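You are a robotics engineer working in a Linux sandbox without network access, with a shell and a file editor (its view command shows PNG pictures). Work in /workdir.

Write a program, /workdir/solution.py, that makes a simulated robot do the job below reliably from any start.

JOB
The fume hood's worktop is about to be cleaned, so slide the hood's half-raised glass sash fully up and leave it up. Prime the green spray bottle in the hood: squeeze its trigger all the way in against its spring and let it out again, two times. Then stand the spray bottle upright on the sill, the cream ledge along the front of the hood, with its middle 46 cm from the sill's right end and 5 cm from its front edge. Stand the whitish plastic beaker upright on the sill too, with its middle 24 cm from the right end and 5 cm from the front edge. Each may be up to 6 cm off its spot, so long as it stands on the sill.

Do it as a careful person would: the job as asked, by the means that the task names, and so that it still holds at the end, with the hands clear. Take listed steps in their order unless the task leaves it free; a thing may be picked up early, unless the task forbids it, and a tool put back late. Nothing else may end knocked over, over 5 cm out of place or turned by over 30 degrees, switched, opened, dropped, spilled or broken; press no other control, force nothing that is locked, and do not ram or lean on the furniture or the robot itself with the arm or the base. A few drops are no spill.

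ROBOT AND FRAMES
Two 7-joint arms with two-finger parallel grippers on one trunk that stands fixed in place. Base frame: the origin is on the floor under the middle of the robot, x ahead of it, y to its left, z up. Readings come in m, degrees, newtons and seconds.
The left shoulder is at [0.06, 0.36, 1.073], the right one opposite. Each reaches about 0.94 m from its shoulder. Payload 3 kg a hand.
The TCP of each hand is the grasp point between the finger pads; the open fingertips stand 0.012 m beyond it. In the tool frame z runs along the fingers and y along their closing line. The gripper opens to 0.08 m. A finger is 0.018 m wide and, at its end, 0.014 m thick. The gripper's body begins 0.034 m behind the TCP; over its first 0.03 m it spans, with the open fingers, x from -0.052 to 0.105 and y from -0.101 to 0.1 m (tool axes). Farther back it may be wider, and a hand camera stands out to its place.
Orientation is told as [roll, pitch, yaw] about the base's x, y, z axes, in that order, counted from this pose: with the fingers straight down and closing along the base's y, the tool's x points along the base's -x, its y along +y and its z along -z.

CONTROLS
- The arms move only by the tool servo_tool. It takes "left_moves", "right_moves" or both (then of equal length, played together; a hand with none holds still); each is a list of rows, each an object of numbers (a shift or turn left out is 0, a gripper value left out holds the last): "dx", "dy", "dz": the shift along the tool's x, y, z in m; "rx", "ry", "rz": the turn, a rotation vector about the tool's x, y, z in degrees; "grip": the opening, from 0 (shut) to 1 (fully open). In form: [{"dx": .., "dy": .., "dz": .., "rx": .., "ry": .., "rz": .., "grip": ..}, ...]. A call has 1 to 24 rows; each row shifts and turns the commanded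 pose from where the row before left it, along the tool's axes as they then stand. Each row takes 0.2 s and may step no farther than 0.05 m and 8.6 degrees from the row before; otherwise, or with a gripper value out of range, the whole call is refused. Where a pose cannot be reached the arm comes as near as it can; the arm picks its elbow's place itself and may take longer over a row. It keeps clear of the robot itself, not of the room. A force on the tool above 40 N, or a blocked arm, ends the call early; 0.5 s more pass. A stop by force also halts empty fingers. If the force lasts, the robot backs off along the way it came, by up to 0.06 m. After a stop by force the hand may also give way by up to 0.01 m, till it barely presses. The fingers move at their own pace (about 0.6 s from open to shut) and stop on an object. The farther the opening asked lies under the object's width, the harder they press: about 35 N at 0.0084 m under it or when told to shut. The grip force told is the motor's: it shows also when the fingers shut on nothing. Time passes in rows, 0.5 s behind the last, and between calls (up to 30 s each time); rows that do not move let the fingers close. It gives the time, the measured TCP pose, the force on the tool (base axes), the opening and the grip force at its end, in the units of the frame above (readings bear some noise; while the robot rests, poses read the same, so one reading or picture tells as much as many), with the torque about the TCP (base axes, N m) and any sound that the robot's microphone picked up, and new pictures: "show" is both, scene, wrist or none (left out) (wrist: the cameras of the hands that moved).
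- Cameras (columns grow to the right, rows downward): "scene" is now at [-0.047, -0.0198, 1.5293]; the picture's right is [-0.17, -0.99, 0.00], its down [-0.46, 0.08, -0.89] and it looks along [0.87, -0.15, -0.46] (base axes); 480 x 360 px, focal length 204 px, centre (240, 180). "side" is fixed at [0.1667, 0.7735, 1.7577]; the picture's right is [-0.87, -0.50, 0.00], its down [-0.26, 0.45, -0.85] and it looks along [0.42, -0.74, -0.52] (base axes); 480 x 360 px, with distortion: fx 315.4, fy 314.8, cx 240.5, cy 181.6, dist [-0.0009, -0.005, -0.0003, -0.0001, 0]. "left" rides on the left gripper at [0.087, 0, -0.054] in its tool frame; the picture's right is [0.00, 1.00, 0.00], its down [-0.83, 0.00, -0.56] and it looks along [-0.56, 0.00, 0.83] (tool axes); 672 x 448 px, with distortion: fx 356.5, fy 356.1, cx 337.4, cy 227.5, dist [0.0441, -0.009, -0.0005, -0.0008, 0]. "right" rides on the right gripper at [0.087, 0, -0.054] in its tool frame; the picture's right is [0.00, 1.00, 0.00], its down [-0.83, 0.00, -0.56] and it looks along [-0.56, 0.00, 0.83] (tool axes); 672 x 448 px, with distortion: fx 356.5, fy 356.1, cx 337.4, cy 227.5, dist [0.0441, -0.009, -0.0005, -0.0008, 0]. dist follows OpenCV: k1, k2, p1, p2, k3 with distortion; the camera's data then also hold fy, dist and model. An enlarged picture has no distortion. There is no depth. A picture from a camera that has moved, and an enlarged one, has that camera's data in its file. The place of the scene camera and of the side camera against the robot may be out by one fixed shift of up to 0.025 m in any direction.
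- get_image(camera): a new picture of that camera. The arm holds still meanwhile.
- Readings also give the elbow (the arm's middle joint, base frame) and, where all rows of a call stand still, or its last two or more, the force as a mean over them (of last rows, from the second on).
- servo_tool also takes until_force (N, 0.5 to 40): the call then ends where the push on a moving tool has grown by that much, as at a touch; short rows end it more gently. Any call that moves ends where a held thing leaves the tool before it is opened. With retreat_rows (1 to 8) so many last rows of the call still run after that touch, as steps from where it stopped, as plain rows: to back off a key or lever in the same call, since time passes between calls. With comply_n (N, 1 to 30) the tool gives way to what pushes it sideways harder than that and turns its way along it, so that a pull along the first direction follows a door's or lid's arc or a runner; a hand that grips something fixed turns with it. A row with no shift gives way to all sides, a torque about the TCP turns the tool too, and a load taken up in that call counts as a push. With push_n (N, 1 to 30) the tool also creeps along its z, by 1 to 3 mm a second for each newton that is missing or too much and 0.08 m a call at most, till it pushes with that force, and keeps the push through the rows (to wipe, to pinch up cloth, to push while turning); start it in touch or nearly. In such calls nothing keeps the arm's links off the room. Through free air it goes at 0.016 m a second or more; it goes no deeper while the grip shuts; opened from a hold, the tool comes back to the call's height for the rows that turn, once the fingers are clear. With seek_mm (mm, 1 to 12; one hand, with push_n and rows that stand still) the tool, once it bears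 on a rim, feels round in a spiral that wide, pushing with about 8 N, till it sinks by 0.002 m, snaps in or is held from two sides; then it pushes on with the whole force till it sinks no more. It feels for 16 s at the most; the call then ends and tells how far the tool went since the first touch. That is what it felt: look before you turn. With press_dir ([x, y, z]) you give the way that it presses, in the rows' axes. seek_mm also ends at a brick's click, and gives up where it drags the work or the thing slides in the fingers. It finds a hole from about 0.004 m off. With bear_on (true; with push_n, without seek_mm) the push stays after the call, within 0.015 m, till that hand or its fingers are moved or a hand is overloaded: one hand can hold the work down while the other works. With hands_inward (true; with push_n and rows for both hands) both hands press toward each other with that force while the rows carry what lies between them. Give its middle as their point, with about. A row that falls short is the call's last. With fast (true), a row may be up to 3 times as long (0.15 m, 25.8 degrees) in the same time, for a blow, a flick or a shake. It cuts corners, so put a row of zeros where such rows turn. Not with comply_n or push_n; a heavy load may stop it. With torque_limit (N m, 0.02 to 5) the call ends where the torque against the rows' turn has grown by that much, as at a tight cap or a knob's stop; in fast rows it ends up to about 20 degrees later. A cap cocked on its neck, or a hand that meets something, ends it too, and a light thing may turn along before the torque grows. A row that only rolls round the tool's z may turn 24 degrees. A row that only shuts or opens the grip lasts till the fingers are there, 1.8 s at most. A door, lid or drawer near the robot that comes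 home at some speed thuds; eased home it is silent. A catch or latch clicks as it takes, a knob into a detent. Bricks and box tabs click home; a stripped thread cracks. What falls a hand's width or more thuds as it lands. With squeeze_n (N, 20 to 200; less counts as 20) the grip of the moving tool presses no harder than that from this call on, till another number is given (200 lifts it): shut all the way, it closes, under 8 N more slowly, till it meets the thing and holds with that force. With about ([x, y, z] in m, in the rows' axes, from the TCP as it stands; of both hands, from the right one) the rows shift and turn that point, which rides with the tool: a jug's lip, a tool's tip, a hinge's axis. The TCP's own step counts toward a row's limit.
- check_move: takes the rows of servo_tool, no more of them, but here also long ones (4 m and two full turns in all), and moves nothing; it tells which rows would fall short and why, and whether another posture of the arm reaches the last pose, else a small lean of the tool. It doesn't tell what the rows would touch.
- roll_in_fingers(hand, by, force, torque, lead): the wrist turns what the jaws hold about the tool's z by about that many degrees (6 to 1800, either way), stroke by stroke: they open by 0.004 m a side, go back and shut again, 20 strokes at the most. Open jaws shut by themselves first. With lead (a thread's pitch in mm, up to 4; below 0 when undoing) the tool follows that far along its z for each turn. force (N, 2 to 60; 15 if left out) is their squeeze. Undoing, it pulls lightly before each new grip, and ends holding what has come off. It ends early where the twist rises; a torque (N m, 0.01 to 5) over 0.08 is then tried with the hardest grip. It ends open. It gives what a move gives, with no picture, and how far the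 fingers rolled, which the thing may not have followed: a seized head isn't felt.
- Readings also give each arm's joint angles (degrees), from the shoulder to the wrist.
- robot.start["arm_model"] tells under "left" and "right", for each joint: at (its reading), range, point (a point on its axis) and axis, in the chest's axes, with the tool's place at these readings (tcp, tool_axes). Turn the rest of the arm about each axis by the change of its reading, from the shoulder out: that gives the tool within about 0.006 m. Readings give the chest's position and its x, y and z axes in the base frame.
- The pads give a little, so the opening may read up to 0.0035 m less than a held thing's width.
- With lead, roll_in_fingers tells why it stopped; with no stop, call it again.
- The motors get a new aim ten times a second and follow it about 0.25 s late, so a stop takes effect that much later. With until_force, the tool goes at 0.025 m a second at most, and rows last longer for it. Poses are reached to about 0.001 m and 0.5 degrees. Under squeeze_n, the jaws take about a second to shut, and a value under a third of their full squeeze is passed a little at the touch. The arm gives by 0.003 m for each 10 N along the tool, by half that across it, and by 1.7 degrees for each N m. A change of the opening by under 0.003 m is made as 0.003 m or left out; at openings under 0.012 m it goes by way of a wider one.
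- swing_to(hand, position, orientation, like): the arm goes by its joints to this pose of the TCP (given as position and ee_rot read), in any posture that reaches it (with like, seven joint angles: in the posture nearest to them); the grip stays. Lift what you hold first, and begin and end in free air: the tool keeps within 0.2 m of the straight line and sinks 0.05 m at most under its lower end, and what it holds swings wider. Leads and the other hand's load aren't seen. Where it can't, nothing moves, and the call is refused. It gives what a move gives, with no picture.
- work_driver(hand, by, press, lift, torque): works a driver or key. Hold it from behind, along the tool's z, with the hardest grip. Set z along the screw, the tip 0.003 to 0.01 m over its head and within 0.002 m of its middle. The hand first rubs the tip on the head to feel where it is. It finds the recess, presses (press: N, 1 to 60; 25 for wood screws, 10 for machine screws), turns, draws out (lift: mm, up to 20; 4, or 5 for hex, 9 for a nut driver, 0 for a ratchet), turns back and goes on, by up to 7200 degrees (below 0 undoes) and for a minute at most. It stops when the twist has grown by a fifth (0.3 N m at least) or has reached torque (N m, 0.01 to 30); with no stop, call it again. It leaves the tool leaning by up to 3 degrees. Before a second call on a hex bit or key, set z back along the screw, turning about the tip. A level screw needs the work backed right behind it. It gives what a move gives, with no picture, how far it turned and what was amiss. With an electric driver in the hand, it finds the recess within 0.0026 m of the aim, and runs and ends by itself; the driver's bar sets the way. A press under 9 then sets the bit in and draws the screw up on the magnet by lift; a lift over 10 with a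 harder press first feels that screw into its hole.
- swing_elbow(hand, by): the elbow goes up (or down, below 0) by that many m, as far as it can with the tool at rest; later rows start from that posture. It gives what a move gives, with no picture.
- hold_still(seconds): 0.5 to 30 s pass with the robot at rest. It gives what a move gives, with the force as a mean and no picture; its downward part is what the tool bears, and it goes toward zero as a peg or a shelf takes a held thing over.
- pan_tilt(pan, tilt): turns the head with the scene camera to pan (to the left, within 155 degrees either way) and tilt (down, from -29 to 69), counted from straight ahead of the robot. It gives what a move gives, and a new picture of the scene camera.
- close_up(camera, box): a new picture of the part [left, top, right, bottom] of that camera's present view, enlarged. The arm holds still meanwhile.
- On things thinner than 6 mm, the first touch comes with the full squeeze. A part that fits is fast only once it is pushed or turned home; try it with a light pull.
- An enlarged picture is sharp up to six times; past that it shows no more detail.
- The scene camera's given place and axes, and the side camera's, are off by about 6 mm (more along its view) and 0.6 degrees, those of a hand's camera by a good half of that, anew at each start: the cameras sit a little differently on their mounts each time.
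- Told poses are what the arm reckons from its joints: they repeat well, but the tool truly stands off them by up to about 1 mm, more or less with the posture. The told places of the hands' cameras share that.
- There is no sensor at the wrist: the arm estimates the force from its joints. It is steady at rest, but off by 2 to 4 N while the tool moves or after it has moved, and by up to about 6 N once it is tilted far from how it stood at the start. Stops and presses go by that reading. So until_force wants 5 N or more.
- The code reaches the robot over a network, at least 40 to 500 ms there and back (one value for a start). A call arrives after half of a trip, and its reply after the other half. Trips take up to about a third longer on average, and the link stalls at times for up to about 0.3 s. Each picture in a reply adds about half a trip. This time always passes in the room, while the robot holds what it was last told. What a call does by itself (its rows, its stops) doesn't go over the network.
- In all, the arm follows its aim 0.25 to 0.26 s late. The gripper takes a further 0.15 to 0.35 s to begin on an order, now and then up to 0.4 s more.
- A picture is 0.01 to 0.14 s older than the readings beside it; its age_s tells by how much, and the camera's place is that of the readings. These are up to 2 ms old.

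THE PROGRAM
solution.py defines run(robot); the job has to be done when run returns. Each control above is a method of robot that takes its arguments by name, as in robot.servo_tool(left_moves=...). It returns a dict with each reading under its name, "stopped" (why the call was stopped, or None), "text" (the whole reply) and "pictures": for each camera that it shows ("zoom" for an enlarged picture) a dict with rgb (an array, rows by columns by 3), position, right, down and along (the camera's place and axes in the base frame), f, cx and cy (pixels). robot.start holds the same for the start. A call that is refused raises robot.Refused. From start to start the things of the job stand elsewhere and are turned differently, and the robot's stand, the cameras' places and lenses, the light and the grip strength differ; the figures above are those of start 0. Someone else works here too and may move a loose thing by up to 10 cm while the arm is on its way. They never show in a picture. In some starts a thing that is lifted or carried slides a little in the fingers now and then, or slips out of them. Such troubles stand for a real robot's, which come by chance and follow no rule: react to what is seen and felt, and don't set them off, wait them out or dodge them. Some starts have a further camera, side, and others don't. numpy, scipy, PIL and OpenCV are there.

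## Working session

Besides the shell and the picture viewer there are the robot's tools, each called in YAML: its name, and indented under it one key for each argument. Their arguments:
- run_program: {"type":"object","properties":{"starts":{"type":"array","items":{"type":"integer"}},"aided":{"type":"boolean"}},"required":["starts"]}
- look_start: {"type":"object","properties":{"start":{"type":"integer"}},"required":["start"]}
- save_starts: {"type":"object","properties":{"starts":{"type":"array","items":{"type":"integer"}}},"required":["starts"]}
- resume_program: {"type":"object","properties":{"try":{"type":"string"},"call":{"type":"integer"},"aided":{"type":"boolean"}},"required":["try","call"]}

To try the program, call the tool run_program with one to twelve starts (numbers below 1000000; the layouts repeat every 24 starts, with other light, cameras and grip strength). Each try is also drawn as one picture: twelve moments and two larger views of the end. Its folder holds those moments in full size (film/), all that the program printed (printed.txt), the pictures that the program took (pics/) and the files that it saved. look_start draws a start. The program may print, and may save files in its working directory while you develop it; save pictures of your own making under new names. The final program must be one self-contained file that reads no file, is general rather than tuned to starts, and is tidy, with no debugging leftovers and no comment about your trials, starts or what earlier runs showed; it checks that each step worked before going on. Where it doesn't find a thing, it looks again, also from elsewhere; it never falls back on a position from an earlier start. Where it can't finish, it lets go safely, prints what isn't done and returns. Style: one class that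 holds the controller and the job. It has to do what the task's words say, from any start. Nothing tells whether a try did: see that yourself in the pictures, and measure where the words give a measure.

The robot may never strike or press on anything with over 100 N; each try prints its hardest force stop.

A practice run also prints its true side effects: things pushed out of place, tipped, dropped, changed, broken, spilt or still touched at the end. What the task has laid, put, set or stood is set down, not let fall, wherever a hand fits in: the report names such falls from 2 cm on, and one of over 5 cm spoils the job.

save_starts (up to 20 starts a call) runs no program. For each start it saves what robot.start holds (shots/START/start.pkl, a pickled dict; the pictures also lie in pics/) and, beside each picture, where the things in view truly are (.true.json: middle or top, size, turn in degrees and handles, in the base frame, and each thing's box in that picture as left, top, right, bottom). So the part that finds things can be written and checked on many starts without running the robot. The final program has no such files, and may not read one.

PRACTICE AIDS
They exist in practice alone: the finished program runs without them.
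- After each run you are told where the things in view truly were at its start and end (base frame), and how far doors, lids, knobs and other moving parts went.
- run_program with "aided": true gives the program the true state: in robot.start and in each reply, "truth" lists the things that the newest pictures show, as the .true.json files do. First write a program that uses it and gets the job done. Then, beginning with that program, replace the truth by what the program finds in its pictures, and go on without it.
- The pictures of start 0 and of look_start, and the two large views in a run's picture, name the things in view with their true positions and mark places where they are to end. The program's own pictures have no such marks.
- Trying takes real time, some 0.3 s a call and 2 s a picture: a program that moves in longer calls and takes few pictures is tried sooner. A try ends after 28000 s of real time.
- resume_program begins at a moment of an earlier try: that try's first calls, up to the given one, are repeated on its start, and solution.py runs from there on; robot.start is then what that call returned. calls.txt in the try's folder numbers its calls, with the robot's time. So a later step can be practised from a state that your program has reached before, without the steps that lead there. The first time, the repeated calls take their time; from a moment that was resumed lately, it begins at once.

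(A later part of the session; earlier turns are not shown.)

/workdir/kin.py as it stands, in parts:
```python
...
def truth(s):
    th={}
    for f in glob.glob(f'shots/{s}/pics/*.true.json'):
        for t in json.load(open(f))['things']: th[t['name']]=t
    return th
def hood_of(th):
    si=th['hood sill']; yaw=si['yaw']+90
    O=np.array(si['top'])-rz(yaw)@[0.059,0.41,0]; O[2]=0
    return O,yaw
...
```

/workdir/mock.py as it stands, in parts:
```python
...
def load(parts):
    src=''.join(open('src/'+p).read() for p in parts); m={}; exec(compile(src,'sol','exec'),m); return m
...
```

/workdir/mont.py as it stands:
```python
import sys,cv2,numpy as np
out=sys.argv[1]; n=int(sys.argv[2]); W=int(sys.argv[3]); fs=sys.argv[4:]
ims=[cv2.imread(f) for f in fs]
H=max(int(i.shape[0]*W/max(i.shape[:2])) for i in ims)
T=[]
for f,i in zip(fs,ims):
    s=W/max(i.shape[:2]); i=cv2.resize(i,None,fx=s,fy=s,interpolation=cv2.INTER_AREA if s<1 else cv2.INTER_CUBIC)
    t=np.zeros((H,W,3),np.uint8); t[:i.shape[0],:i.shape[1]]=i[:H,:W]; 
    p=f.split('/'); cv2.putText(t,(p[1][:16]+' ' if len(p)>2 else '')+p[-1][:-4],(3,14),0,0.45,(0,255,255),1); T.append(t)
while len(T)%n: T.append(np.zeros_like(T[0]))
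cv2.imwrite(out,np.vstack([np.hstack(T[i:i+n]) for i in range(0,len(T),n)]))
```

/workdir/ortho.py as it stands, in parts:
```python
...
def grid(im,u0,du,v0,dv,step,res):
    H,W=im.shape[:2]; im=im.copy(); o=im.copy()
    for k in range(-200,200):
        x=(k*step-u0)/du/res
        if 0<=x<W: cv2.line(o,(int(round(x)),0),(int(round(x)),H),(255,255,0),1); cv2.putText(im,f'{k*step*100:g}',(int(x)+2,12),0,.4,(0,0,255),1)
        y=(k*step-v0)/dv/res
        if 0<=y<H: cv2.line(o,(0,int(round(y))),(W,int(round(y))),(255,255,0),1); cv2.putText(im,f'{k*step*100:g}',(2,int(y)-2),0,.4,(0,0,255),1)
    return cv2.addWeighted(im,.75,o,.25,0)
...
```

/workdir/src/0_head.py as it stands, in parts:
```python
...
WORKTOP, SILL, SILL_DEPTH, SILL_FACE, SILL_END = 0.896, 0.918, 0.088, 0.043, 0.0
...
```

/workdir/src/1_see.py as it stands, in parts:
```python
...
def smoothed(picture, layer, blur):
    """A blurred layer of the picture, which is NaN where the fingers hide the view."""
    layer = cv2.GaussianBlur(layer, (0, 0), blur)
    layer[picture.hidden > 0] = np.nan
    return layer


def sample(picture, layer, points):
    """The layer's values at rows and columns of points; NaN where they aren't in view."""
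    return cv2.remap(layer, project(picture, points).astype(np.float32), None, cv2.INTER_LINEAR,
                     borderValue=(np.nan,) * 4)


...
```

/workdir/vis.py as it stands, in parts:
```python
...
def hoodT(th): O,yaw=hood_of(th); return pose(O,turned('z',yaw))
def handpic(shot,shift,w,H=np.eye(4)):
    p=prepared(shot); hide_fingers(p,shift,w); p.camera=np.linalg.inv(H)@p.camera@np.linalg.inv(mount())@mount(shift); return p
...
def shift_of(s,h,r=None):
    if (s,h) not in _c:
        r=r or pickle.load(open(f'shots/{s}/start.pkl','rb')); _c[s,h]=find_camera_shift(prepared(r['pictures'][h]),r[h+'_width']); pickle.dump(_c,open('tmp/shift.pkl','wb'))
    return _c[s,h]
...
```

```bash
cd /workdir && cat src/3_stub.py src/4_job.py src/9_dev.py vis.py
```

```text
    # ---- dev stubs
    def tru(self, name):
        t = self.robot.truth_db[name]
        if name == "hood sill":
            yaw = t["yaw"] + 90
            o = np.array(t["top"]) - turned("z", yaw) @ [0.059, 0.41, 0]
            return pose((o[0], o[1], 0), turned("z", yaw))
        if name == "hood sash":
            return apply(np.linalg.inv(self.hood), t["handles"][0])
        if name == "bench cleaner bottle":
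            c = np.array(t["centre"]) + turned("z", t["yaw"]) @ [0.0085, 0, 0]
            return np.linalg.inv(self.hood) @ pose((c[0], c[1], t["foot_top_z"][0]), turned("z", t["yaw"] + 180))
        c = t["centre"]
        return np.linalg.inv(self.hood) @ pose((c[0], c[1], t["foot_top_z"][0]), np.eye(3))

    def snap(self, tag):
        p = self.call("get_image", camera=self.hand)["pictures"][self.hand]
        self.robot.log(tag, p, self)

    def find_hood(self):
        self.hood = self.tru("hood sill")

    def find_handle(self):
        h = self.tru("hood sash")
        self.sash_edge = h[2] - RAIL_HEIGHT / 2
        return h

    def sash_is_at(self, top):
        self.snap("sash")
        return True

    def glance(self, name):
        self.snap("glance " + name)
        self.things["bottle"], self.things["beaker"] = self.tru("bench cleaner bottle"), self.tru("plastic beaker")
        return self.things[name]

    def find(self, name):
        first = name not in self.things
        self.things["bottle"], self.things["beaker"] = self.tru("bench cleaner bottle"), self.tru("plastic beaker")
        if first:
            self.view(np.array([0.14, 0.2, 1.0]), -5, 45, 0.36)
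            self.snap("find1")
            self.view(np.array([0.14, 0.2, 1.0]), -35, 35, 0.33)
        elif name == "beaker":
            self.view(self.things[name][:3, 3] + [0, 0, 0.08], 10, 50, 0.3)
        self.snap("find " + name)
        self.things["bottle"], self.things["beaker"] = self.tru("bench cleaner bottle"), self.tru("plastic beaker")
        return self.things[name]

    def view(self, target, heading, elevation, distance):
        """Point the hand's camera at a place, from as near to the wished side as the arm can."""
        costs, tools = [], []
        for turn, rise, farther in itertools.product((0, -12, 12, -24), (0, 10, 20, -10), (0, -0.05, 0.05)):
            ray = aimed(target, heading + turn, elevation + rise)[:3, 2]
            tool = aimed(target - (distance + farther) * ray, heading + turn, elevation + rise - CAMERA_DIP + 6)
            tools.append(shifted(tool, -tool[:3, :3] @ CAMERA_PLACE))
            costs.append(abs(turn) + abs(rise) + 150 * abs(farther))
        best, detour = self.choose(costs, [(tools, ["sash", "bottle", "beaker"], None)])
        if best is not None:
            self.reach(*detour, tools[best], step=0.045, turn=8, opening=FULL_OPENING)
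        return best is not None

    # ------------------------------------------------------------------ the sash

    def raise_sash(self):
        """Pull the sash up by its right handle until it meets its stop, and see that it stays there."""
        for _ in range(3):
            handle = self.find_handle()
            hold = aimed(handle + [0.001, 0, 0], 0, 0, 90)
            if not any(self.swing(backed(hold, back), roll=90) for back in (0.11, 0.08, 0.06)):
                raise RuntimeError("the sash's handle is out of reach")
            self.grip(0.045)
            self.move(backed(hold, 0.025))
            self.move(hold, until_force=10)
            if 0.003 < self.grip(0) < 0.015:
                top = self.pull_up()
            else:
                top = None
            self.grip(0.045)
            self.reach(backed(self.tool, 0.07))
            if top is not None:
                self.sash_edge = top - RAIL_HEIGHT / 2
                if self.sash_is_at(top):
                    return
        raise RuntimeError("the sash did not go up or did not stay up")

    def pull_up(self):
        """Raise the held handle until it stops twice at the same height; gives that height, or None."""
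        start = self.tool
        self.move(shifted(start, [0, 0, 0.012]), step=0.006)
        last = -1.0
        for _ in range(10):
            height = self.tool[2, 3]
            stopped = self.move(shifted(start, [0, 0, height - start[2, 3] + 0.1]), step=0.005, until_force=14)
            height = self.tool[2, 3]
            if not 0.003 < self.width < 0.015:
                return None
            if stopped and abs(height - last) < 0.003:
                return height
            last = height if stopped else -1.0
        return None

    # ------------------------------------------------------------------ taking and setting down

    def grips_on(self, name, kind):
        """The ways to grip a thing as it stands: (cost, tool pose) for each."""
        thing, grips = self.things[name], []
        nozzle = heading_of(thing)
        if kind == "neck":          # level, under the trigger, which must not point at the palm
            for heading in range(-70, 41, 5):
                off = abs(wrap(nozzle - heading - 180))
                if off >= 45:
                    grips.append((max(0, 55 - off) / 2, backed(aimed(apply(thing, (0, 0, NECK_GRIP)), heading, 0), 0.004)))
        elif kind == "head":        # steeply, on the flat sides, with the nozzle toward the robot
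            for off in (0, -8, -16, -24, 8):
                heading = wrap(nozzle - 180 + off)
                if abs(heading) < 80:
                    grips.append((8 + abs(off), aimed(apply(thing, (0.008, 0, HEAD_GRIP)), heading, 60)))
        elif kind == "trigger":     # one pad on the trigger and the other behind the collar
            middle = apply(thing, ((TRIGGER_OUT - COLLAR_RADIUS) / 2, 0, TRIGGER_GRIP))
            for side, off in itertools.product((90, -90), range(-12, 13, 3)):
                heading = wrap(nozzle + side + off)
                if abs(heading) < 80:
                    grips.append((abs(off), backed(aimed(middle, heading, 3), 0.002)))
        else:                       # round the beaker, below its rim
            for heading, pitch in itertools.product(range(-40, 61, 10), (15, 30, 45, 60)):
                middle = apply(thing, (0, 0, BEAKER_GRIP + 0.008 * pitch / 45))
                grips.append((abs(pitch - 30) / 5, backed(aimed(middle, heading, pitch), 0.006)))
        return grips

    def plan(self, name, choices):
        """Pick the best of these choices for a thing that the arm can do with room to spare.

        A choice is (cost, kind of grip, tool pose at the grip, the thing's poses on its way).
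        """
        if not choices:
            return None
        thing = self.things[name]
        everything = ["sash", "bottle", "beaker"]
        others = [other for other in everything if other != name]
        holds = [hold for _, _, hold, _ in choices]
        legs = [([backed(hold, 0.1) for hold in holds], everything, None), (holds, others, None)]
        in_hand = [np.linalg.inv(hold) @ thing for hold in holds]
        loads = [placed_balls(frame, BOTTLE_BALLS if name == "bottle" else BEAKER_BALLS) for frame in in_hand]
        stages = len(choices[0][3])
        for stage in range(stages):
            tools = [way[stage] @ np.linalg.inv(frame) for (_, _, _, way), frame in zip(choices, in_hand)]
            legs.append((tools, others, loads if 0 < stage < stages - 1 else None))
        legs.append(([backed(tool, 0.08) for tool in legs[-1][0]], others, None))
        best, detour = self.choose([cost for cost, _, _, _ in choices], legs)
        if best is None:
            return None
        _, kind, hold, way = choices[best]
        return SimpleNamespace(name=name, kind=kind, detour=detour, hold=hold,
                               way=[stage @ np.linalg.inv(in_hand[best]) for stage in way])

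    def close_in(self, plan, opening):
        """Bring the open jaws round the thing, after a last look; False if it is not as planned."""
        planned = self.things[plan.name]
        self.reach(*plan.detour, backed(plan.hold, 0.1), opening=opening)
        seen = self.glance(plan.name)
        if seen is None:
            return False
        level = plan.hold[2, 3] - planned[2, 3]
        shift = apply(seen, (0, 0, level)) - apply(planned, (0, 0, level))
        if np.linalg.norm(shift) > 0.008 or (plan.name == "bottle" and abs(wrap(heading_of(seen) - heading_of(planned))) > 6):
            return False
        plan.hold = shifted(plan.hold, shift * [1, 1, 0])
        self.reach(backed(plan.hold, 0.07), backed(plan.hold, 0.02), step=0.02)
        if self.move(plan.hold, step=0.005, until_force=8):
            self.withdraw()
            return False
        return True

    def withdraw(self):
        here = np.linalg.inv(self.hood) @ self.commanded[self.hand]
        self.reach(backed(here, 0.015), backed(here, 0.08), step=0.018)

    def carry(self, plan):
        """Take a thing, carry it along its way and set it down; False if it wasn't brought there."""
        opening, (least, most), squeeze = {"neck": (0.06, (0.02, 0.042), 200), "head": (0.06, (0.015, 0.036), 200),
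                                           "wall": (0.08, (0.045, 0.068), 20)}[plan.kind]
        if not self.close_in(plan, opening):
            return False
        arrived = least < self.grip(0, squeeze_n=squeeze) < most
        if arrived:
            self.holding = plan.name
            *way, rest = plan.way
            way[0] = shifted(plan.hold, [0, 0, way[0][2, 3] - plan.hold[2, 3]])
            arrived = not self.move(*way, step=0.015, turn=4) and self.width > least
            if arrived:
                self.set_down(rest)
        self.release(opening)
        return arrived

    def set_down(self, rest):
        """Lower the held thing until it bears."""
        return self.move(shifted(rest, [0, 0, -0.005]), step=0.002, until_force=6)

    def release(self, opening):
        self.grip(opening)
        self.holding = None
        self.withdraw()

    @staticmethod
    def moved_to(thing, hold, spot, floor, heading):
        """The thing's pose when the hand that holds it has turned to a heading and put it on a spot."""
        turn = heading - np.degrees(np.arctan2(hold[1, 2], hold[0, 2]))
        return pose((*spot, floor), turned("z", turn) @ thing[:3, :3])

    # ------------------------------------------------------------------ the bottle

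    def prime_bottle(self):
        """Turn the bottle on the worktop until the jaws can span its trigger, then squeeze that."""
        turns = 0
        for _ in range(10):
            bottle = self.find("bottle")
            plan = None
            if lean_of(bottle) < 3:
                plan = self.plan("bottle", [(cost, "trigger", hold, []) for cost, hold in self.grips_on("bottle", "trigger")])
            if plan is None:
                self.turn_bottle(TURNING_SPOTS[turns // 2 % len(TURNING_SPOTS)])
                turns += 1
            elif self.close_in(plan, FULL_OPENING):
                self.squeeze_trigger(plan.hold)
                self.withdraw()
                if self.squeezes >= SQUEEZES:
                    return
        raise RuntimeError(f"the trigger was squeezed only {self.squeezes} times")

    def turn_bottle(self, spot):
        """Lift the bottle a little and turn it toward lying across the way that the hand comes in."""
        bottle, choices = self.things["bottle"], []
        for kind, headings in (("neck", range(-55, 1, 5)), ("head", range(-85, 11, 5))):
            for (cost, hold), heading in itertools.product(self.grips_on("bottle", kind), headings):
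                rest = self.moved_to(bottle, hold, spot, WORKTOP, heading)
                nozzle = heading_of(rest) if kind == "neck" else heading + 180
                left_to_turn = abs(wrap(2 * (nozzle - 65))) / 2
                lift = [0, 0, max(bottle[2, 3], WORKTOP) + 0.012]
                way = [shifted(stage, lift - stage[:3, 3] * [0, 0, 1]) for stage in (bottle, rest)] + [rest]
                choices.append((cost + max(left_to_turn, 10) + left_to_turn / 10, kind, hold, way))
        plan = self.plan("bottle", choices)
        if plan is None:
            raise RuntimeError("the bottle can't be gripped where it stands")
        self.carry(plan)

    def squeeze_trigger(self, hold):
        """Squeeze the trigger home and let it out, with the pad behind the collar keeping its place."""
        toward_nozzle = hold[:3, 1] * np.sign(hold[:3, 1] @ self.things["bottle"][:3, 0])
        home = shifted(hold, -toward_nozzle * (TRIGGER_OUT - TRIGGER_IN) / 2)
        free, pressed = COLLAR_RADIUS + TRIGGER_OUT, COLLAR_RADIUS + TRIGGER_IN
        while self.squeezes < SQUEEZES:
            self.grip(free + 0.006, squeeze_n=200)
            self.move(home, step=0.0035, opening=0)
            width = self.grip(0)
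            self.move(hold, step=0.0035, opening=FULL_OPENING)
            if self.grip(FULL_OPENING) < free + 0.005 or abs(width - pressed) > 0.004:
                return
            self.squeezes += 1

    # ------------------------------------------------------------------ the sill

    def stand_on_sill(self, name, spot):
        """Bring a thing to its spot on the sill, until it is seen to stand there."""
        for _ in range(6):
            thing = self.find(name)
            if self.stands_on(thing, spot):
                return
            plan = self.plan_to_sill(name, spot)
            if plan is None:
                raise RuntimeError(f"there is no clear way to bring the {name} to its spot")
            self.carry(plan)
        raise RuntimeError(f"the {name} does not stand on its spot")

    @staticmethod
    def stands_on(thing, spot):
        return (np.linalg.norm(thing[:2, 3] - spot) < SPOT_TOLERANCE and abs(thing[2, 3] - SILL) < 0.008
                and abs(thing[0, 3] - SILL_DEPTH / 2) < 0.02 and lean_of(thing) < 6)

    def plan_to_sill(self, name, spot):
        """Plan a low way along the sill, or failing that one over whatever stands in it."""
        thing, kind = self.things[name], "neck" if name == "bottle" else "wall"
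        for height, lane, slack in ((0.02, 0.04, 0), (0.02, 0.03, -0.02), (0.02, 0.03, 0.02), (0.11, 0.04, 0)):
            choices = []
            for (cost, hold), heading in itertools.product(self.grips_on(name, kind), range(-30, 51, 10)):
                rest = self.moved_to(thing, hold, (spot[0] - 0.003, spot[1] + slack), SILL, heading)
                lifted = shifted(thing, [0, 0, SILL + height - thing[2, 3]])
                swing = Rotation.from_matrix(rest[:3, :3] @ thing[:3, :3].T)
                out = pose((lane, thing[1, 3] + 0.15 * (rest[1, 3] - thing[1, 3]), SILL + height),
                           Rotation.from_rotvec(swing.as_rotvec() / 2).as_matrix() @ thing[:3, :3])
                along = pose((lane, rest[1, 3], SILL + height), rest[:3, :3])
                across = abs(wrap(2 * (heading_of(rest) - 90))) / 4 if name == "bottle" else 0
                choices.append((cost + across + np.degrees(swing.magnitude()) / 10, kind, hold,
                                [lifted, out, along, shifted(rest, [0, 0, 0.016]), rest]))
            plan = self.plan(name, choices)
            if plan is not None:
                return plan
        return None

    # ------------------------------------------------------------------ the whole job

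    def run(self):
        steps = [("raising the sash", self.raise_sash),
                 ("priming the spray bottle", self.prime_bottle),
                 ("standing the spray bottle on the sill", lambda: self.stand_on_sill("bottle", BOTTLE_SPOT)),
                 ("standing the beaker on the sill", lambda: self.stand_on_sill("beaker", BEAKER_SPOT))]
        try:
            self.find_hood()
            self.park("left")
            while steps:
                steps[0][1]()
                steps.pop(0)
            print("The job is done.")
        except (RuntimeError, self.robot.Refused) as trouble:
            print(f"Stopped because {trouble}. Not done: {', '.join(name for name, _ in steps)}.")


def run(robot):
    HoodJob(robot).run()


# ---------------------------------------------------------------- dev wrapper
import pickle, time
class Dev:
    def __init__(s, robot):
        s.r = robot; s.start = robot.start; s.Refused = robot.Refused; s.truth_db = {}; s.n = 0; s.job = None; s.seen = []
        s.note(robot.start)
    def note(s, o):
        t = o.get("truth")
        if t:
            s.seen = []
            for k in (t["things"] if isinstance(t, dict) else t):
                s.truth_db[k["name"]] = k; s.seen.append(k["name"])
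    def __getattr__(s, name):
        def call(**k):
            o = getattr(s.r, name)(**k); s.n += 1; s.note(o); j = s.job; h = j.hand
            t = np.linalg.inv(j.hood) @ pose(o.get(h + "_position", j.reading[h + "_position"]), turned("xyz", o.get(h + "_ee_rot", j.reading[h + "_ee_rot"])) @ FINGERS_DOWN)
            rows = k.get(h + "_moves") or []
            opts = {a: b for a, b in k.items() if not a.endswith("moves") and a not in ("position", "orientation", "like", "hand")}
            snd = [l for l in o["text"].splitlines() if "sound" in l.lower() or "heard" in l.lower()]
            print(f"{s.n:3d} t={o.get('t', 0):6.1f} {name[:9]:9s} {len(rows):2d} {h[0]} p={t[:3, 3].round(4)} h={np.degrees(np.arctan2(t[1, 2], t[0, 2])):.0f} pi={np.degrees(-np.arcsin(t[2, 2])):.0f}",
                  f"F={o.get(h + '_ft_force')} w={o.get(h + '_width')} g={o.get(h + '_gripper_force')}", opts or "", o["stopped"] or "")
            return o
        return call
    def log(s, tag, pic, job):
        with open(f"log_{s.n:03d}.pkl", "wb") as f:
            pickle.dump(dict(tag=tag, pic=pic, truth={k: s.truth_db[k] for k in s.truth_db}, seen=s.seen, hood=job.hood, reading={k: v for k, v in job.reading.items() if k not in ("pictures",)}), f)
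        out = []
        for name in ("bench cleaner bottle", "plastic beaker"):
            if name in s.seen:
                T = HoodJob.tru(job, name); t = s.truth_db[name]
                out.append(f"{name[-6:]} {T[:3, 3].round(4)} n={heading_of(T):.0f} tilt={t['tilt']}")
        print("      PIC", tag, "|", " | ".join(out))


def run(robot):
    np.set_printoptions(suppress=True)
    d = Dev(robot); d.job = HoodJob(d); t = time.process_time()
    d.job.run()
    print("cpu", time.process_time() - t)
import sys,pickle,glob,time; sys.path.insert(0,".")
exec(open('src/0_head.py').read()+open('src/1_see.py').read())
np.set_printoptions(suppress=True,linewidth=200)
from kin import truth,hood_of
def hoodT(th): O,yaw=hood_of(th); return pose(O,turned('z',yaw))
def handpic(shot,shift,w,H=np.eye(4)):
    p=prepared(shot); hide_fingers(p,shift,w); p.camera=np.linalg.inv(H)@p.camera@np.linalg.inv(mount())@mount(shift); return p
import os
_c=pickle.load(open('tmp/shift.pkl','rb')) if os.path.exists('tmp/shift.pkl') else {}
def shift_of(s,h,r=None):
    if (s,h) not in _c:
        r=r or pickle.load(open(f'shots/{s}/start.pkl','rb')); _c[s,h]=find_camera_shift(prepared(r['pictures'][h]),r[h+'_width']); pickle.dump(_c,open('tmp/shift.pkl','wb'))
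    return _c[s,h]
def err(T,H): E=np.linalg.inv(H)@T; return np.r_[E[:2,3]*1000,heading_of(E)]
```

```bash
cd /workdir && cat kin.py mock.py mk.sh ortho.py && ls runs runs/007_start1 tmp | head -120
```

```text
import numpy as np, pickle, json, glob
from scipy.spatial.transform import Rotation as Rot
from base import aim, rz
def truth(s):
    th={}
    for f in glob.glob(f'shots/{s}/pics/*.true.json'):
        for t in json.load(open(f))['things']: th[t['name']]=t
    return th
def hood_of(th):
    si=th['hood sill']; yaw=si['yaw']+90
    O=np.array(si['top'])-rz(yaw)@[0.059,0.41,0]; O[2]=0
    return O,yaw
def bottle_of(th):
    O,yaw=hood_of(th); b=th['bench cleaner bottle']
    c=np.array(b['centre'])+rz(b['yaw'])@[0.0085,0,0]
    return rz(-yaw)@(c-O), (b['yaw']+180-yaw)%360
class BArm:
    def __init__(s,d,h,O,yaw):
        m=d['arm_model'][h]; T=rz(-yaw); ch=np.array(d['chest position'])-O; s.side=1 if h=='right' else -1
        s.at=np.radians(m['at']); s.rng=np.radians(m['range']); s.pt=(np.array(m['point'])+ch)@T.T
        s.ax=np.array(m['axis'])@T.T; s.ax/=np.linalg.norm(s.ax,axis=1)[:,None]
        s.tcp=T@(np.array(m['tcp'])+ch); s.R=T@Rot.from_matrix(np.array(m['tool_axes']).T).as_matrix()
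    def fk(s,q):
        N=len(q); R=np.tile(np.eye(3),(N,1,1)); t=np.zeros((N,3)); P=[];A=[]
        for i in range(7):
            P.append(R@s.pt[i]+t);A.append(R@s.ax[i])
            R=R@Rot.from_rotvec(np.outer(q[:,i]-s.at[i],s.ax[i])).as_matrix(); t=P[-1]-R@s.pt[i]
        return R@s.tcp+t,R@s.R,np.stack(P,1),np.stack(A,1)
    def ik(s,p,R,q,it=4):
        for k in range(it+1):
            p1,R1,P,A=s.fk(q)
            e=np.c_[p-p1,0.3*Rot.from_matrix(R@R1.transpose(0,2,1)).as_rotvec()]
            if k==it: break
            J=np.concatenate([np.cross(A,p1[:,None]-P),0.3*A],2)
            dq=(J@np.linalg.solve(J.transpose(0,2,1)@J+1e-4*np.eye(6),e[...,None]))[...,0]
            dq*=np.minimum(1,0.3/(1e-9+np.abs(dq).max(1)))[:,None]
            q=np.clip(q+dq,s.rng[:,0]+0.07,s.rng[:,1]-0.07)
        return q,np.linalg.norm(e,axis=1)
    def balls(s,q):
        p,R,P,A=s.fk(q); W=P[:,4]; f=A[:,4]*np.sign(np.sum(A[:,4]*(W-P[:,3]),1))[:,None]; k=A[:,5]*s.side; J=p-0.207*R[:,:,2]
        C=[P[:,3]+.05*A[:,3],P[:,3]-.05*A[:,3],W-.3*f,W-.22*f,W-.14*f+.07*k,W-.07*f+.08*k,W+.06*k,W,.7*W+.3*J-.04*k]
        r=[.065,.065,.06,.06,.045,.045,.055,.055,.055]
        C=np.concatenate([np.stack(C,1),p[:,None]+HAND[:,:3]@R.transpose(0,2,1)],1)
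        return C,np.r_[r,HAND[:,3]]
HAND=np.array([(0,0,-.23,.05),(0,0,-.19,.05),(0,0,-.14,.046),(0,.08,-.13,.025),(0,-.08,-.13,.025),(.087,0,-.06,.024),(-.036,0,-.055,.02),(-.036,0,-.072,.02)]
  +[(x,y,-.045,.01) for x in(-.011,.011) for y in np.linspace(-.092,.092,9)]+[(0,y,-.085,.029) for y in np.linspace(-.072,.072,5)])
BOX=np.array([(-.016,1,-1,.004,0,3),(-.06,1,-1,-.13,0,3),(-.065,0,-.097,-.04,1.148,1.206),(-.045,0,-.11,-.05,.9,.99),(0,.09,0,1.02,0,.926),(0,1,0,1,0,.9),
  (.163,.35,.208,.39,0,1.0),(.15,.3,.3,.38,0,1.04),(.36,1,0,.25,0,1.2),(.095,.163,.285,.352,0,.996),(.11,1,.52,1,0,1.06),(.01,.08,0,1,1.42,3)])
def clear(C,r,BOX=BOX):
    lo=BOX[:,::2];hi=BOX[:,1::2]
    d=np.maximum(lo-C[:,:,None],C[:,:,None]-hi)
    D=np.linalg.norm(np.maximum(d,0),axis=3)+np.minimum(d.max(3),0)-r[:,None]
    return D.reshape(len(C),-1).min(1),D.reshape(len(C),-1).argmin(1)
"kinematic stand-in for the robot: tests the planning logic only"
import sys,pickle,time,numpy as np,importlib.util
from base import Arm,rpy2R,R2rpy,rz,Rot
from kin import truth,hood_of
def load(parts):
    src=''.join(open('src/'+p).read() for p in parts); m={}; exec(compile(src,'sol','exec'),m); return m
def T(p,R):
    t=np.eye(4);t[:3,:3]=R;t[:3,3]=p;return t
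class Mock:
    class Refused(Exception): pass
    def __init__(s,n,bottle=None,beaker=None,verbose=False):
        s.start=pickle.load(open(f'shots/{n}/start.pkl','rb')); s.truth_db=truth(n); s.v=verbose
        s.O,s.yaw=hood_of(s.truth_db); s.H=T(s.O,rz(s.yaw)); s.Hi=np.linalg.inv(s.H)
        s.arm={h:Arm(s.start['arm_model'][h],np.array(s.start['chest position'])) for h in('left','right')}
        s.q={h:np.radians(s.start[h+'_joint angles']) for h in s.arm}; s.cmd={h:T(*s.arm[h].fk(s.q[h])[:2]) for h in s.arm}
        s.w={h:.08 for h in s.arm}; s.t=0; s.held=None; s.ev=[]
        b=s.truth_db['bench cleaner bottle']; c=np.array(b['centre'])+rz(b['yaw'])@[.0085,0,0]; k=s.truth_db['plastic beaker']['centre']
        s.obj={'bottle':T([c[0],c[1],.896],rz(b['yaw']+180)),'beaker':T([k[0],k[1],.896],np.eye(3))}
        if bottle is not None: s.obj['bottle']=s.H@T([*bottle[:2],.918 if bottle[0]<.09 else .896],rz(bottle[2]))
        if beaker is not None: s.obj['beaker']=s.H@T([*beaker,.918 if beaker[0]<.09 else .896],np.eye(3))
        s.handle=np.array(s.truth_db['hood sash']['handles'][0]); s.sync()
    def sync(s):
        B=s.obj['bottle']; y=np.degrees(np.arctan2(B[1,0],B[0,0]))-180
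        s.truth_db['bench cleaner bottle']=dict(centre=B[:3,3]+B[:3,0]*.0085,yaw=y,foot_top_z=[B[2,3]])
        s.truth_db['plastic beaker']=dict(centre=s.obj['beaker'][:3,3],foot_top_z=[s.obj['beaker'][2,3]]); s.truth_db['hood sash']=dict(handles=[s.handle])
    def log(s,*a): pass
    def reply(s,stopped=None):
        s.sync(); o={'stopped':stopped,'t':s.t,'pictures':{'left':None,'right':None}}
        for h in s.arm:
            p,R,_,_=s.arm[h].fk(s.q[h]); o.update({h+'_position':p,h+'_ee_rot':R2rpy(R),h+'_joint angles':np.degrees(s.q[h]),h+'_width':s.w[h],h+'_ft_force':[0,0,0]})
        return o
    def get_image(s,camera): s.t+=.2; return s.reply()
    def hold_still(s,seconds): s.t+=seconds; return s.reply()
    def swing_to(s,hand,position,orientation,like):
        s.cmd[hand]=T(position,rpy2R(orientation)); s.q[hand],e=s.arm[hand].ik(np.array(position),rpy2R(orientation),np.radians(like)); s.t+=3.5
        s.ev.append(f'swing{hand[0]}'); return s.reply()
    def desc(s,h):
        t=s.Hi@s.cmd[h]; return f"h{np.degrees(np.arctan2(t[1,2],t[0,2])):.0f}p{np.degrees(-np.arcsin(t[2,2])):.0f}"
    def setgrip(s,h,w):
        p=s.cmd[h][:3,3]
        if w>0:
            if s.held and s.held[0]!='trig':
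                if s.held[0]!='sash':
                    o=s.Hi@s.obj[s.held[0]]; s.ev[-1]+=f">{s.desc(h)} n{np.degrees(np.arctan2(o[1,0],o[0,0]))%360:.0f}"+(f"@{o[0,3]:.3f},{o[1,3]:.3f}" if o[0,3]<.09 else '')
                    s.obj[s.held[0]][2,3]=.918 if o[0,3]<.09 else .896
            s.held=None; s.w[h]=w; return
        if s.held: return
        s.w[h]=0
        if np.linalg.norm(p-s.handle)<.01: s.held=('sash',); s.w[h]=.007
        for n,o in s.obj.items():
            l=(np.linalg.inv(o)@s.cmd[h])[:3,3]
            if np.hypot(l[0],l[1])<.02:
                kind='wall' if n=='beaker' else 'neck' if l[2]<.15 else 'trig' if l[2]<.18 else 'head'
                s.w[h]={'wall':.06,'neck':.032,'trig':.0505,'head':.025}[kind]
                if kind=='head':
                    z=s.cmd[h][:3,2]; o[:3,:3]=rz(np.degrees(np.arctan2(z[1],z[0]))+180)
                s.held=('trig',) if kind=='trig' else (n,np.linalg.inv(s.cmd[h])@o); s.ev.append(f"{kind}{'L' if h=='left' else ''} {s.desc(h)}")
    def servo_tool(s,left_moves=None,right_moves=None,until_force=None,**k):
        h='left' if left_moves else 'right'; rows=left_moves or right_moves; assert len(rows)<=24; s.t+=.7
        for r in rows:
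            d=np.array([r.get(a,0) for a in('dx','dy','dz')]); w=np.array([r.get(a,0) for a in('rx','ry','rz')])
            assert np.linalg.norm(d)<=.05 and np.linalg.norm(w)<=8.6
            s.t+=max(.2,np.linalg.norm(d)/.025 if until_force else 0)
            if 'grip' in r: s.setgrip(h,r['grip']*.08); s.t+=.5*(len(rows)==1)
            new=s.cmd[h]@T(d,Rot.from_rotvec(w,degrees=True).as_matrix())
            if s.held and s.held[0]=='sash':
                if new[2,3]>1.467: return s.reply('force')
                s.handle[2]=new[2,3]
            elif s.held and s.held[0]!='trig':
                o=new@s.held[1]
                if o[2,3]<(.918 if (s.Hi@o)[0,3]<.09 else .896)-.002: return s.reply('force')
                s.obj[s.held[0]]=o
            s.cmd[h]=new; s.q[h],e=s.arm[h].ik(new[:3,3],new[:3,:3],s.q[h],10,0.03)
        if s.v: print('   ',h,(s.Hi@s.cmd[h])[:3,3].round(3),s.desc(h),np.degrees(s.q[h]).round())
        return s.reply()
if __name__=='__main__':
    m=load(['0_head.py','2_ctl.py','3_stub.py','4_job.py'])
    for n in (map(int,sys.argv[1:]) if sys.argv[1:] else range(24)):
        r=Mock(n,verbose=len(sys.argv)==2); t=time.process_time(); print(n,end=' '); m['run'](r); print(f'    sim {r.t:.0f}s cpu {time.process_time()-t:.1f}s',' | '.join(r.ev))
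#!/bin/bash
cat base.py $1 > solution.py
from base import *
def plane(c,O,eu,ev,W,H,res):
    g=np.stack(np.meshgrid(np.arange(W),np.arange(H)),-1).reshape(-1,2)*res
    P=O+g[:,:1]*np.array(eu)+g[:,1:]*np.array(ev)
    uv=proj(c,P).reshape(H,W,2).astype(np.float32)
    uv[((P-c['position'])@c['along']).reshape(H,W)<0.02]=-5
    return cv2.remap(c['rgb'][:,:,::-1].copy(),uv[...,0]-0.5*0,uv[...,1],cv2.INTER_LINEAR)
def grid(im,u0,du,v0,dv,step,res):
    H,W=im.shape[:2]; im=im.copy(); o=im.copy()
    for k in range(-200,200):
        x=(k*step-u0)/du/res
        if 0<=x<W: cv2.line(o,(int(round(x)),0),(int(round(x)),H),(255,255,0),1); cv2.putText(im,f'{k*step*100:g}',(int(x)+2,12),0,.4,(0,0,255),1)
        y=(k*step-v0)/dv/res
        if 0<=y<H: cv2.line(o,(0,int(round(y))),(W,int(round(y))),(255,255,0),1); cv2.putText(im,f'{k*step*100:g}',(2,int(y)-2),0,.4,(0,0,255),1)
    return cv2.addWeighted(im,.75,o,.25,0)
def top(c,O,z,yaw=0,v=(0.7,-0.1),u=(0.35,-0.08),res=0.0006):
    R=rz(yaw); W=int((v[0]-v[1])/res);H=int((u[0]-u[1])/res)
    im=plane(c,np.array([O[0],O[1],z])+R@[u[0],v[0],0],R@[0,-1,0],R@[-1,0,0],W,H,res)
    return grid(im,v[0],-1,u[0],-1,0.05,res)
if __name__=='__main__':
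    d='runs/003_start10/pics/'
    cv2.imwrite('tmp/a.png',np.vstack([top(load(d+'002_right.png'),(0.655,-0.31),0.918),top(load(d+'007_right.png'),(0.655,-0.31),0.896)]))
    out=[]
    for f in ('003_zoom','004_zoom','008_zoom','009_zoom','018_zoom'):
        c=load(d+f+'.png'); res=0.0003; R=rz(-92)
        im=plane(c,np.array([0.832,-0.19,0.896])+R@[-0.06,0,0.24],R@[1,0,0],[0,0,-1],400,830,res); out.append(grid(im,-0.06,1,0.24,-1,0.01,res))
    cv2.imwrite('tmp/b.png',np.hstack(out))
runs:
003_start10
004_start0
005_start0
006_start0
007_start0
007_start1
007_start10
007_start2
007_start22
007_start5
008_start0
009_start0
010_start0

runs/007_start1:
calls.txt
film
film.png
log_013.pkl
log_015.pkl
log_018.pkl
log_020.pkl
log_028.pkl
log_030.pkl
log_038.pkl
log_040.pkl
log_054.pkl
log_056.pkl
log_065.pkl
log_067.pkl
log_069.pkl
log_078.pkl
pics
printed.txt
solution.py

tmp:
a.png
b.png
dbg.py
f.py
m.png
shift.pkl
```

```bash
cd /workdir && python3 mont.py tmp/m.png 2 672 shots/1/pics/000_right.png shots/1/pics/000_left.png shots/1/pics/000_scene.png shots/21/pics/000_right.png
```

```text
(no output)
```

View /workdir/tmp/m.png

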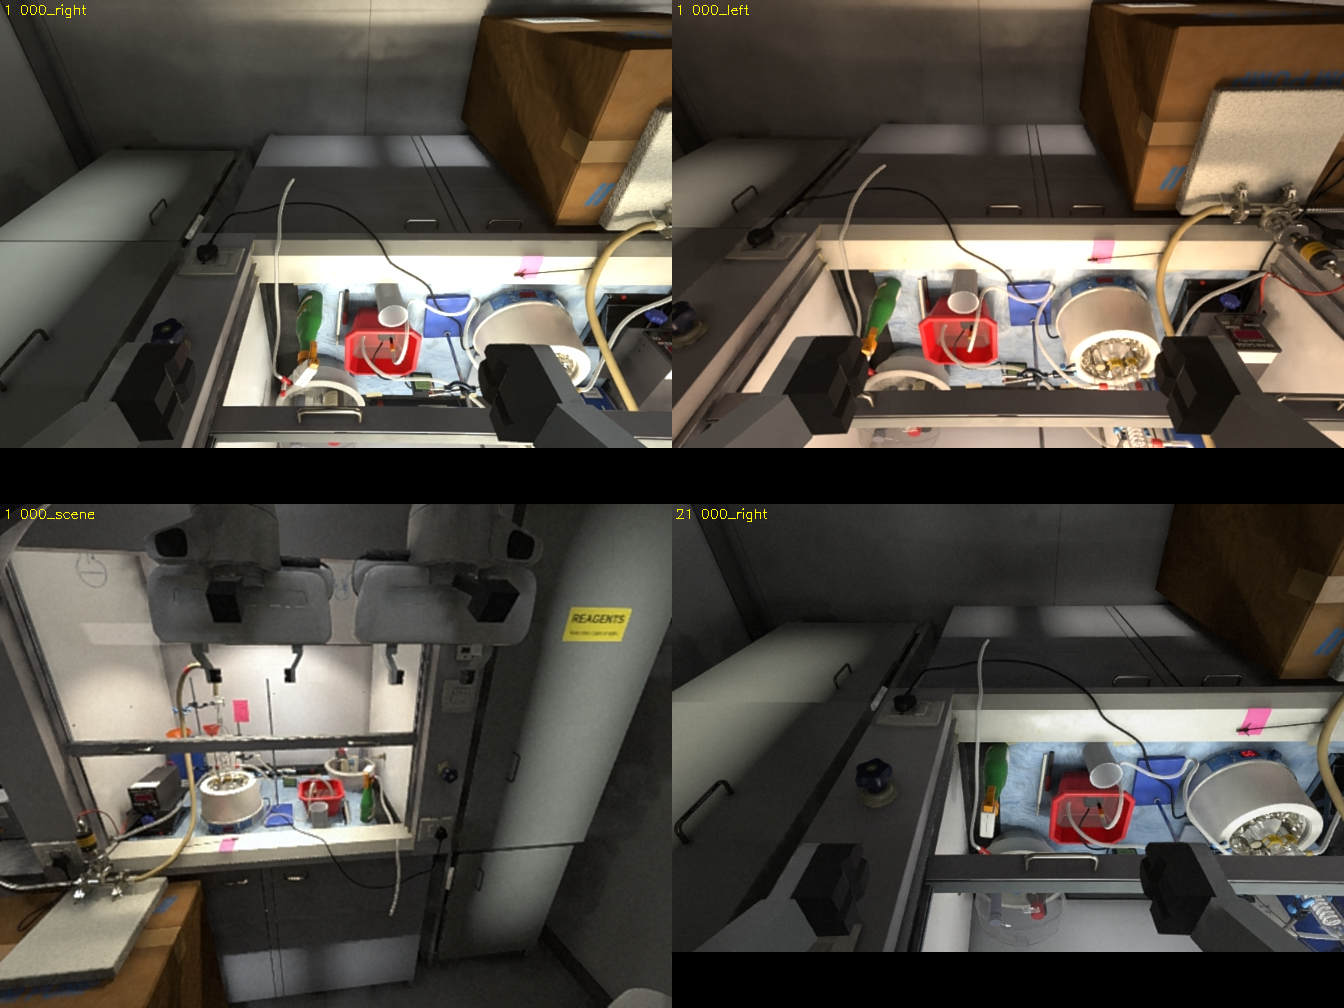

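```bash
cd /workdir && cat >> vis.py <<'EOF'
def logs(run):
    out=[]
    s=int(run.split('start')[1])
    for f in sorted(glob.glob(f'runs/{run}/log_*.pkl')):
        d=pickle.load(open(f,'rb')); d['file']=f; d['start']=s; out.append(d)
    return out
def logpic(d): return handpic(d['pic'],shift_of(d['start'],'right'),d['reading']['right_width'],d['hood'])
def ortho(p,O,eu,ev,W,Hh,res):
    g=np.stack(np.meshgrid(np.arange(W),np.arange(Hh)),-1)*res
    P=np.array(O)+g[...,:1]*np.array(eu)+g[...,1:]*np.array(ev)
    return np.nan_to_num(sample(p,p.rgb,P)).astype(np.uint8)[:,:,::-1].copy()
EOF
cat > tmp/f.py <<'EOF'
exec(open('vis.py').read())
from ortho import grid
ims=[]
for run in ('007_start1','007_start5','007_start10'):
    L=logs(run); print([(d['file'][-7:-4],d['tag']) for d in L])
    d=L[1]; p=logpic(d); res=0.0004
    im=ortho(p,(0.13,0.45,SILL),(0,-1,0),(-1,0,0),1250,400,res); ims.append(grid(im,0.45,-1,0.13,-1,0.02,res))
cv2.imwrite('tmp/a.png',np.vstack(ims))
EOF
python3 tmp/f.py
```

```text
[('013', 'sash'), ('015', 'find1'), ('018', 'find bottle'), ('020', 'glance bottle'), ('028', 'find bottle'), ('030', 'glance bottle'), ('038', 'find bottle'), ('040', 'glance bottle'), ('054', 'find bottle'), ('056', 'glance bottle'), ('065', 'find bottle'), ('067', 'find beaker'), ('069', 'glance beaker'), ('078', 'find beaker')]
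[('013', 'sash'), ('015', 'find1'), ('017', 'find bottle'), ('019', 'glance bottle'), ('027', 'find bottle'), ('029', 'glance bottle'), ('043', 'find bottle'), ('045', 'glance bottle'), ('054', 'find bottle'), ('056', 'find beaker'), ('058', 'glance beaker'), ('067', 'find beaker')]
[('013', 'sash'), ('015', 'find1'), ('017', 'find bottle'), ('019', 'glance bottle'), ('034', 'find bottle'), ('036', 'glance bottle'), ('045', 'find bottle'), ('047', 'find beaker'), ('049', 'glance beaker'), ('058', 'find beaker')]
```

View /workdir/tmp/a.png

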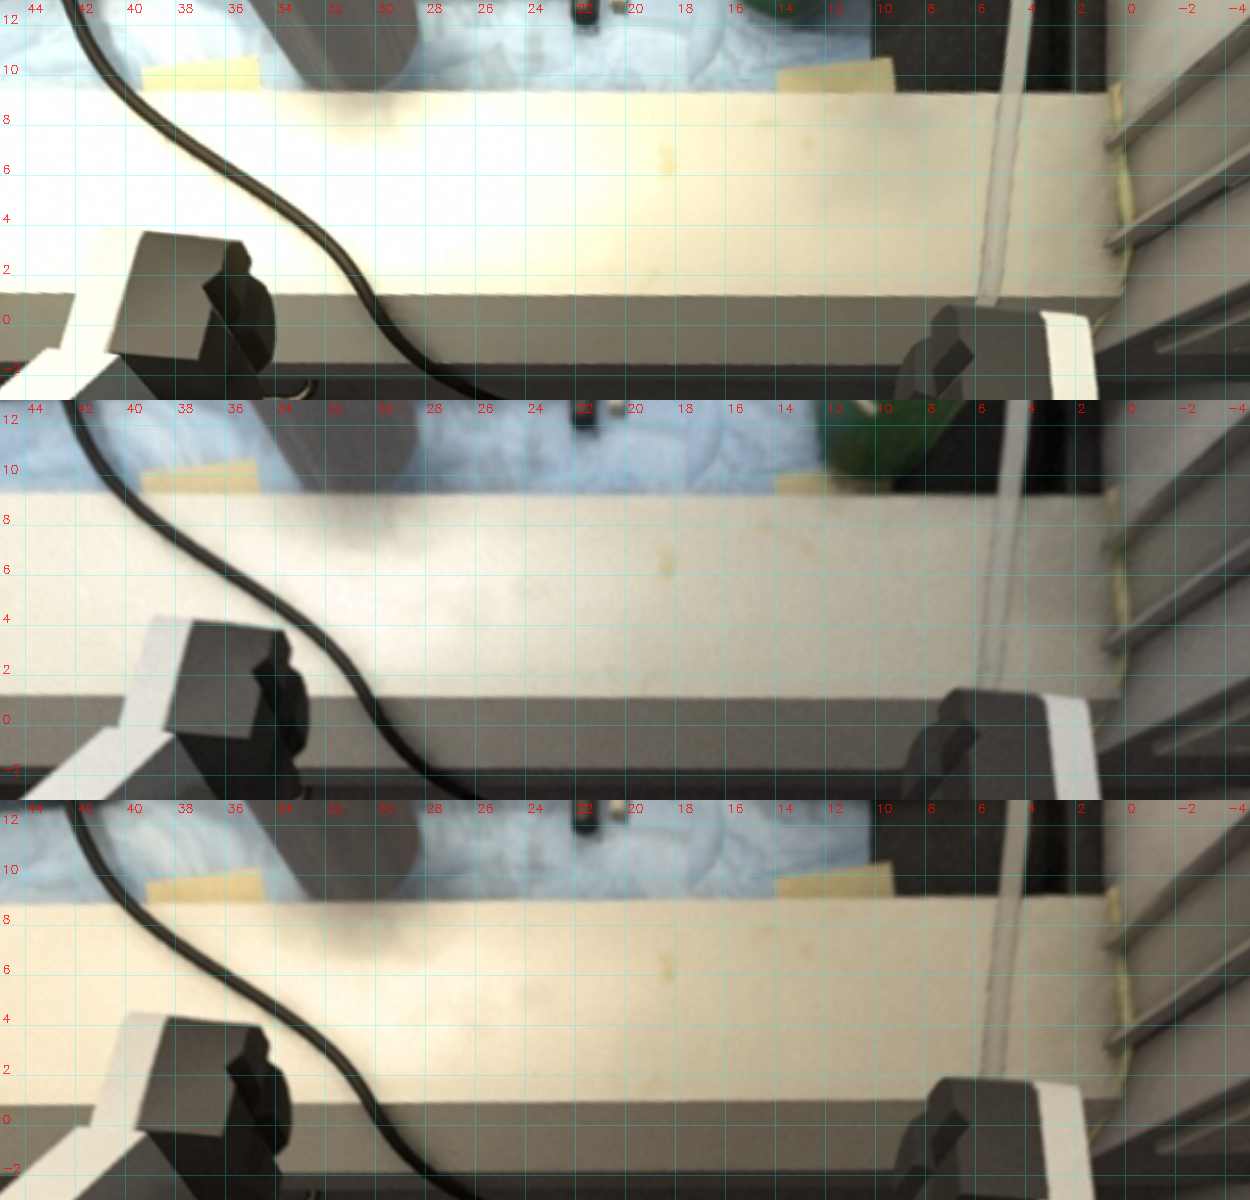

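```bash
cd /workdir && cat > tmp/f.py <<'EOF'
exec(open('vis.py').read())
th=truth(1); print(th['hood sill']); print(th['hood sash']); print(hood_of(th))
# edge likelihood over (u,z) from many views
pics=[]
for run in ('007_start1','007_start5','007_start10','007_start2','007_start0'):
    pics+=[logpic(d) for d in logs(run)]
for s in range(24):
    r=pickle.load(open(f'shots/{s}/start.pkl','rb')); H=hoodT(truth(s))
    pics.append(handpic(r['pictures']['right'],shift_of(s,'right'),r['right_width'],H))
U,Z=np.meshgrid(np.arange(-0.03,0.13,0.0005),np.arange(0.96,0.84,-0.0005))
acc=np.zeros(U.shape);cnt=np.zeros(U.shape)
for p in pics:
    lay=smoothed(p,p.light,1.0); g=np.hypot(*np.gradient(lay)); v=[]
    for y in np.r_[np.linspace(0.15,0.27,8)]:
        v.append(sample(p,g,np.stack([U,0*U+y,Z],-1)))
    v=np.array(v); ok=np.isfinite(v).sum(0)>3
    import warnings; warnings.simplefilter('ignore')
    m=np.nanmedian(v,0); acc+=np.where(ok,np.tanh(m/0.08),0); cnt+=ok
im=acc/np.maximum(cnt,8); im=(255*im/im.max()).astype(np.uint8); im=cv2.resize(im,None,fx=3,fy=3)
from ortho import grid
cv2.imwrite('tmp/a.png',grid(cv2.cvtColor(im,cv2.COLOR_GRAY2BGR),-0.03,1,0.96,-1,0.01,0.0005/3))
EOF
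python3 tmp/f.py
```

```text
{'name': 'hood sill', 'top': [0.764, 0.05, 0.918], 'size': [0.6, 0.06], 'yaw': -90.0, 'box': [143, 218, 612, 272]}
{'name': 'hood sash', 'centre': [0.759, 0.15, 1.601], 'handles': [[0.719, -0.176, 1.267], [0.719, 0.475, 1.267]], 'moves': 'slides', 'axis': [0.0, 0.0, 1.0], 'now': 0.24, 'shut_open': [0.0, 0.4], 'box': [28, 394, 687, 460]}
(array([ 0.705, -0.36 ,  0.   ]), 0.0)
```

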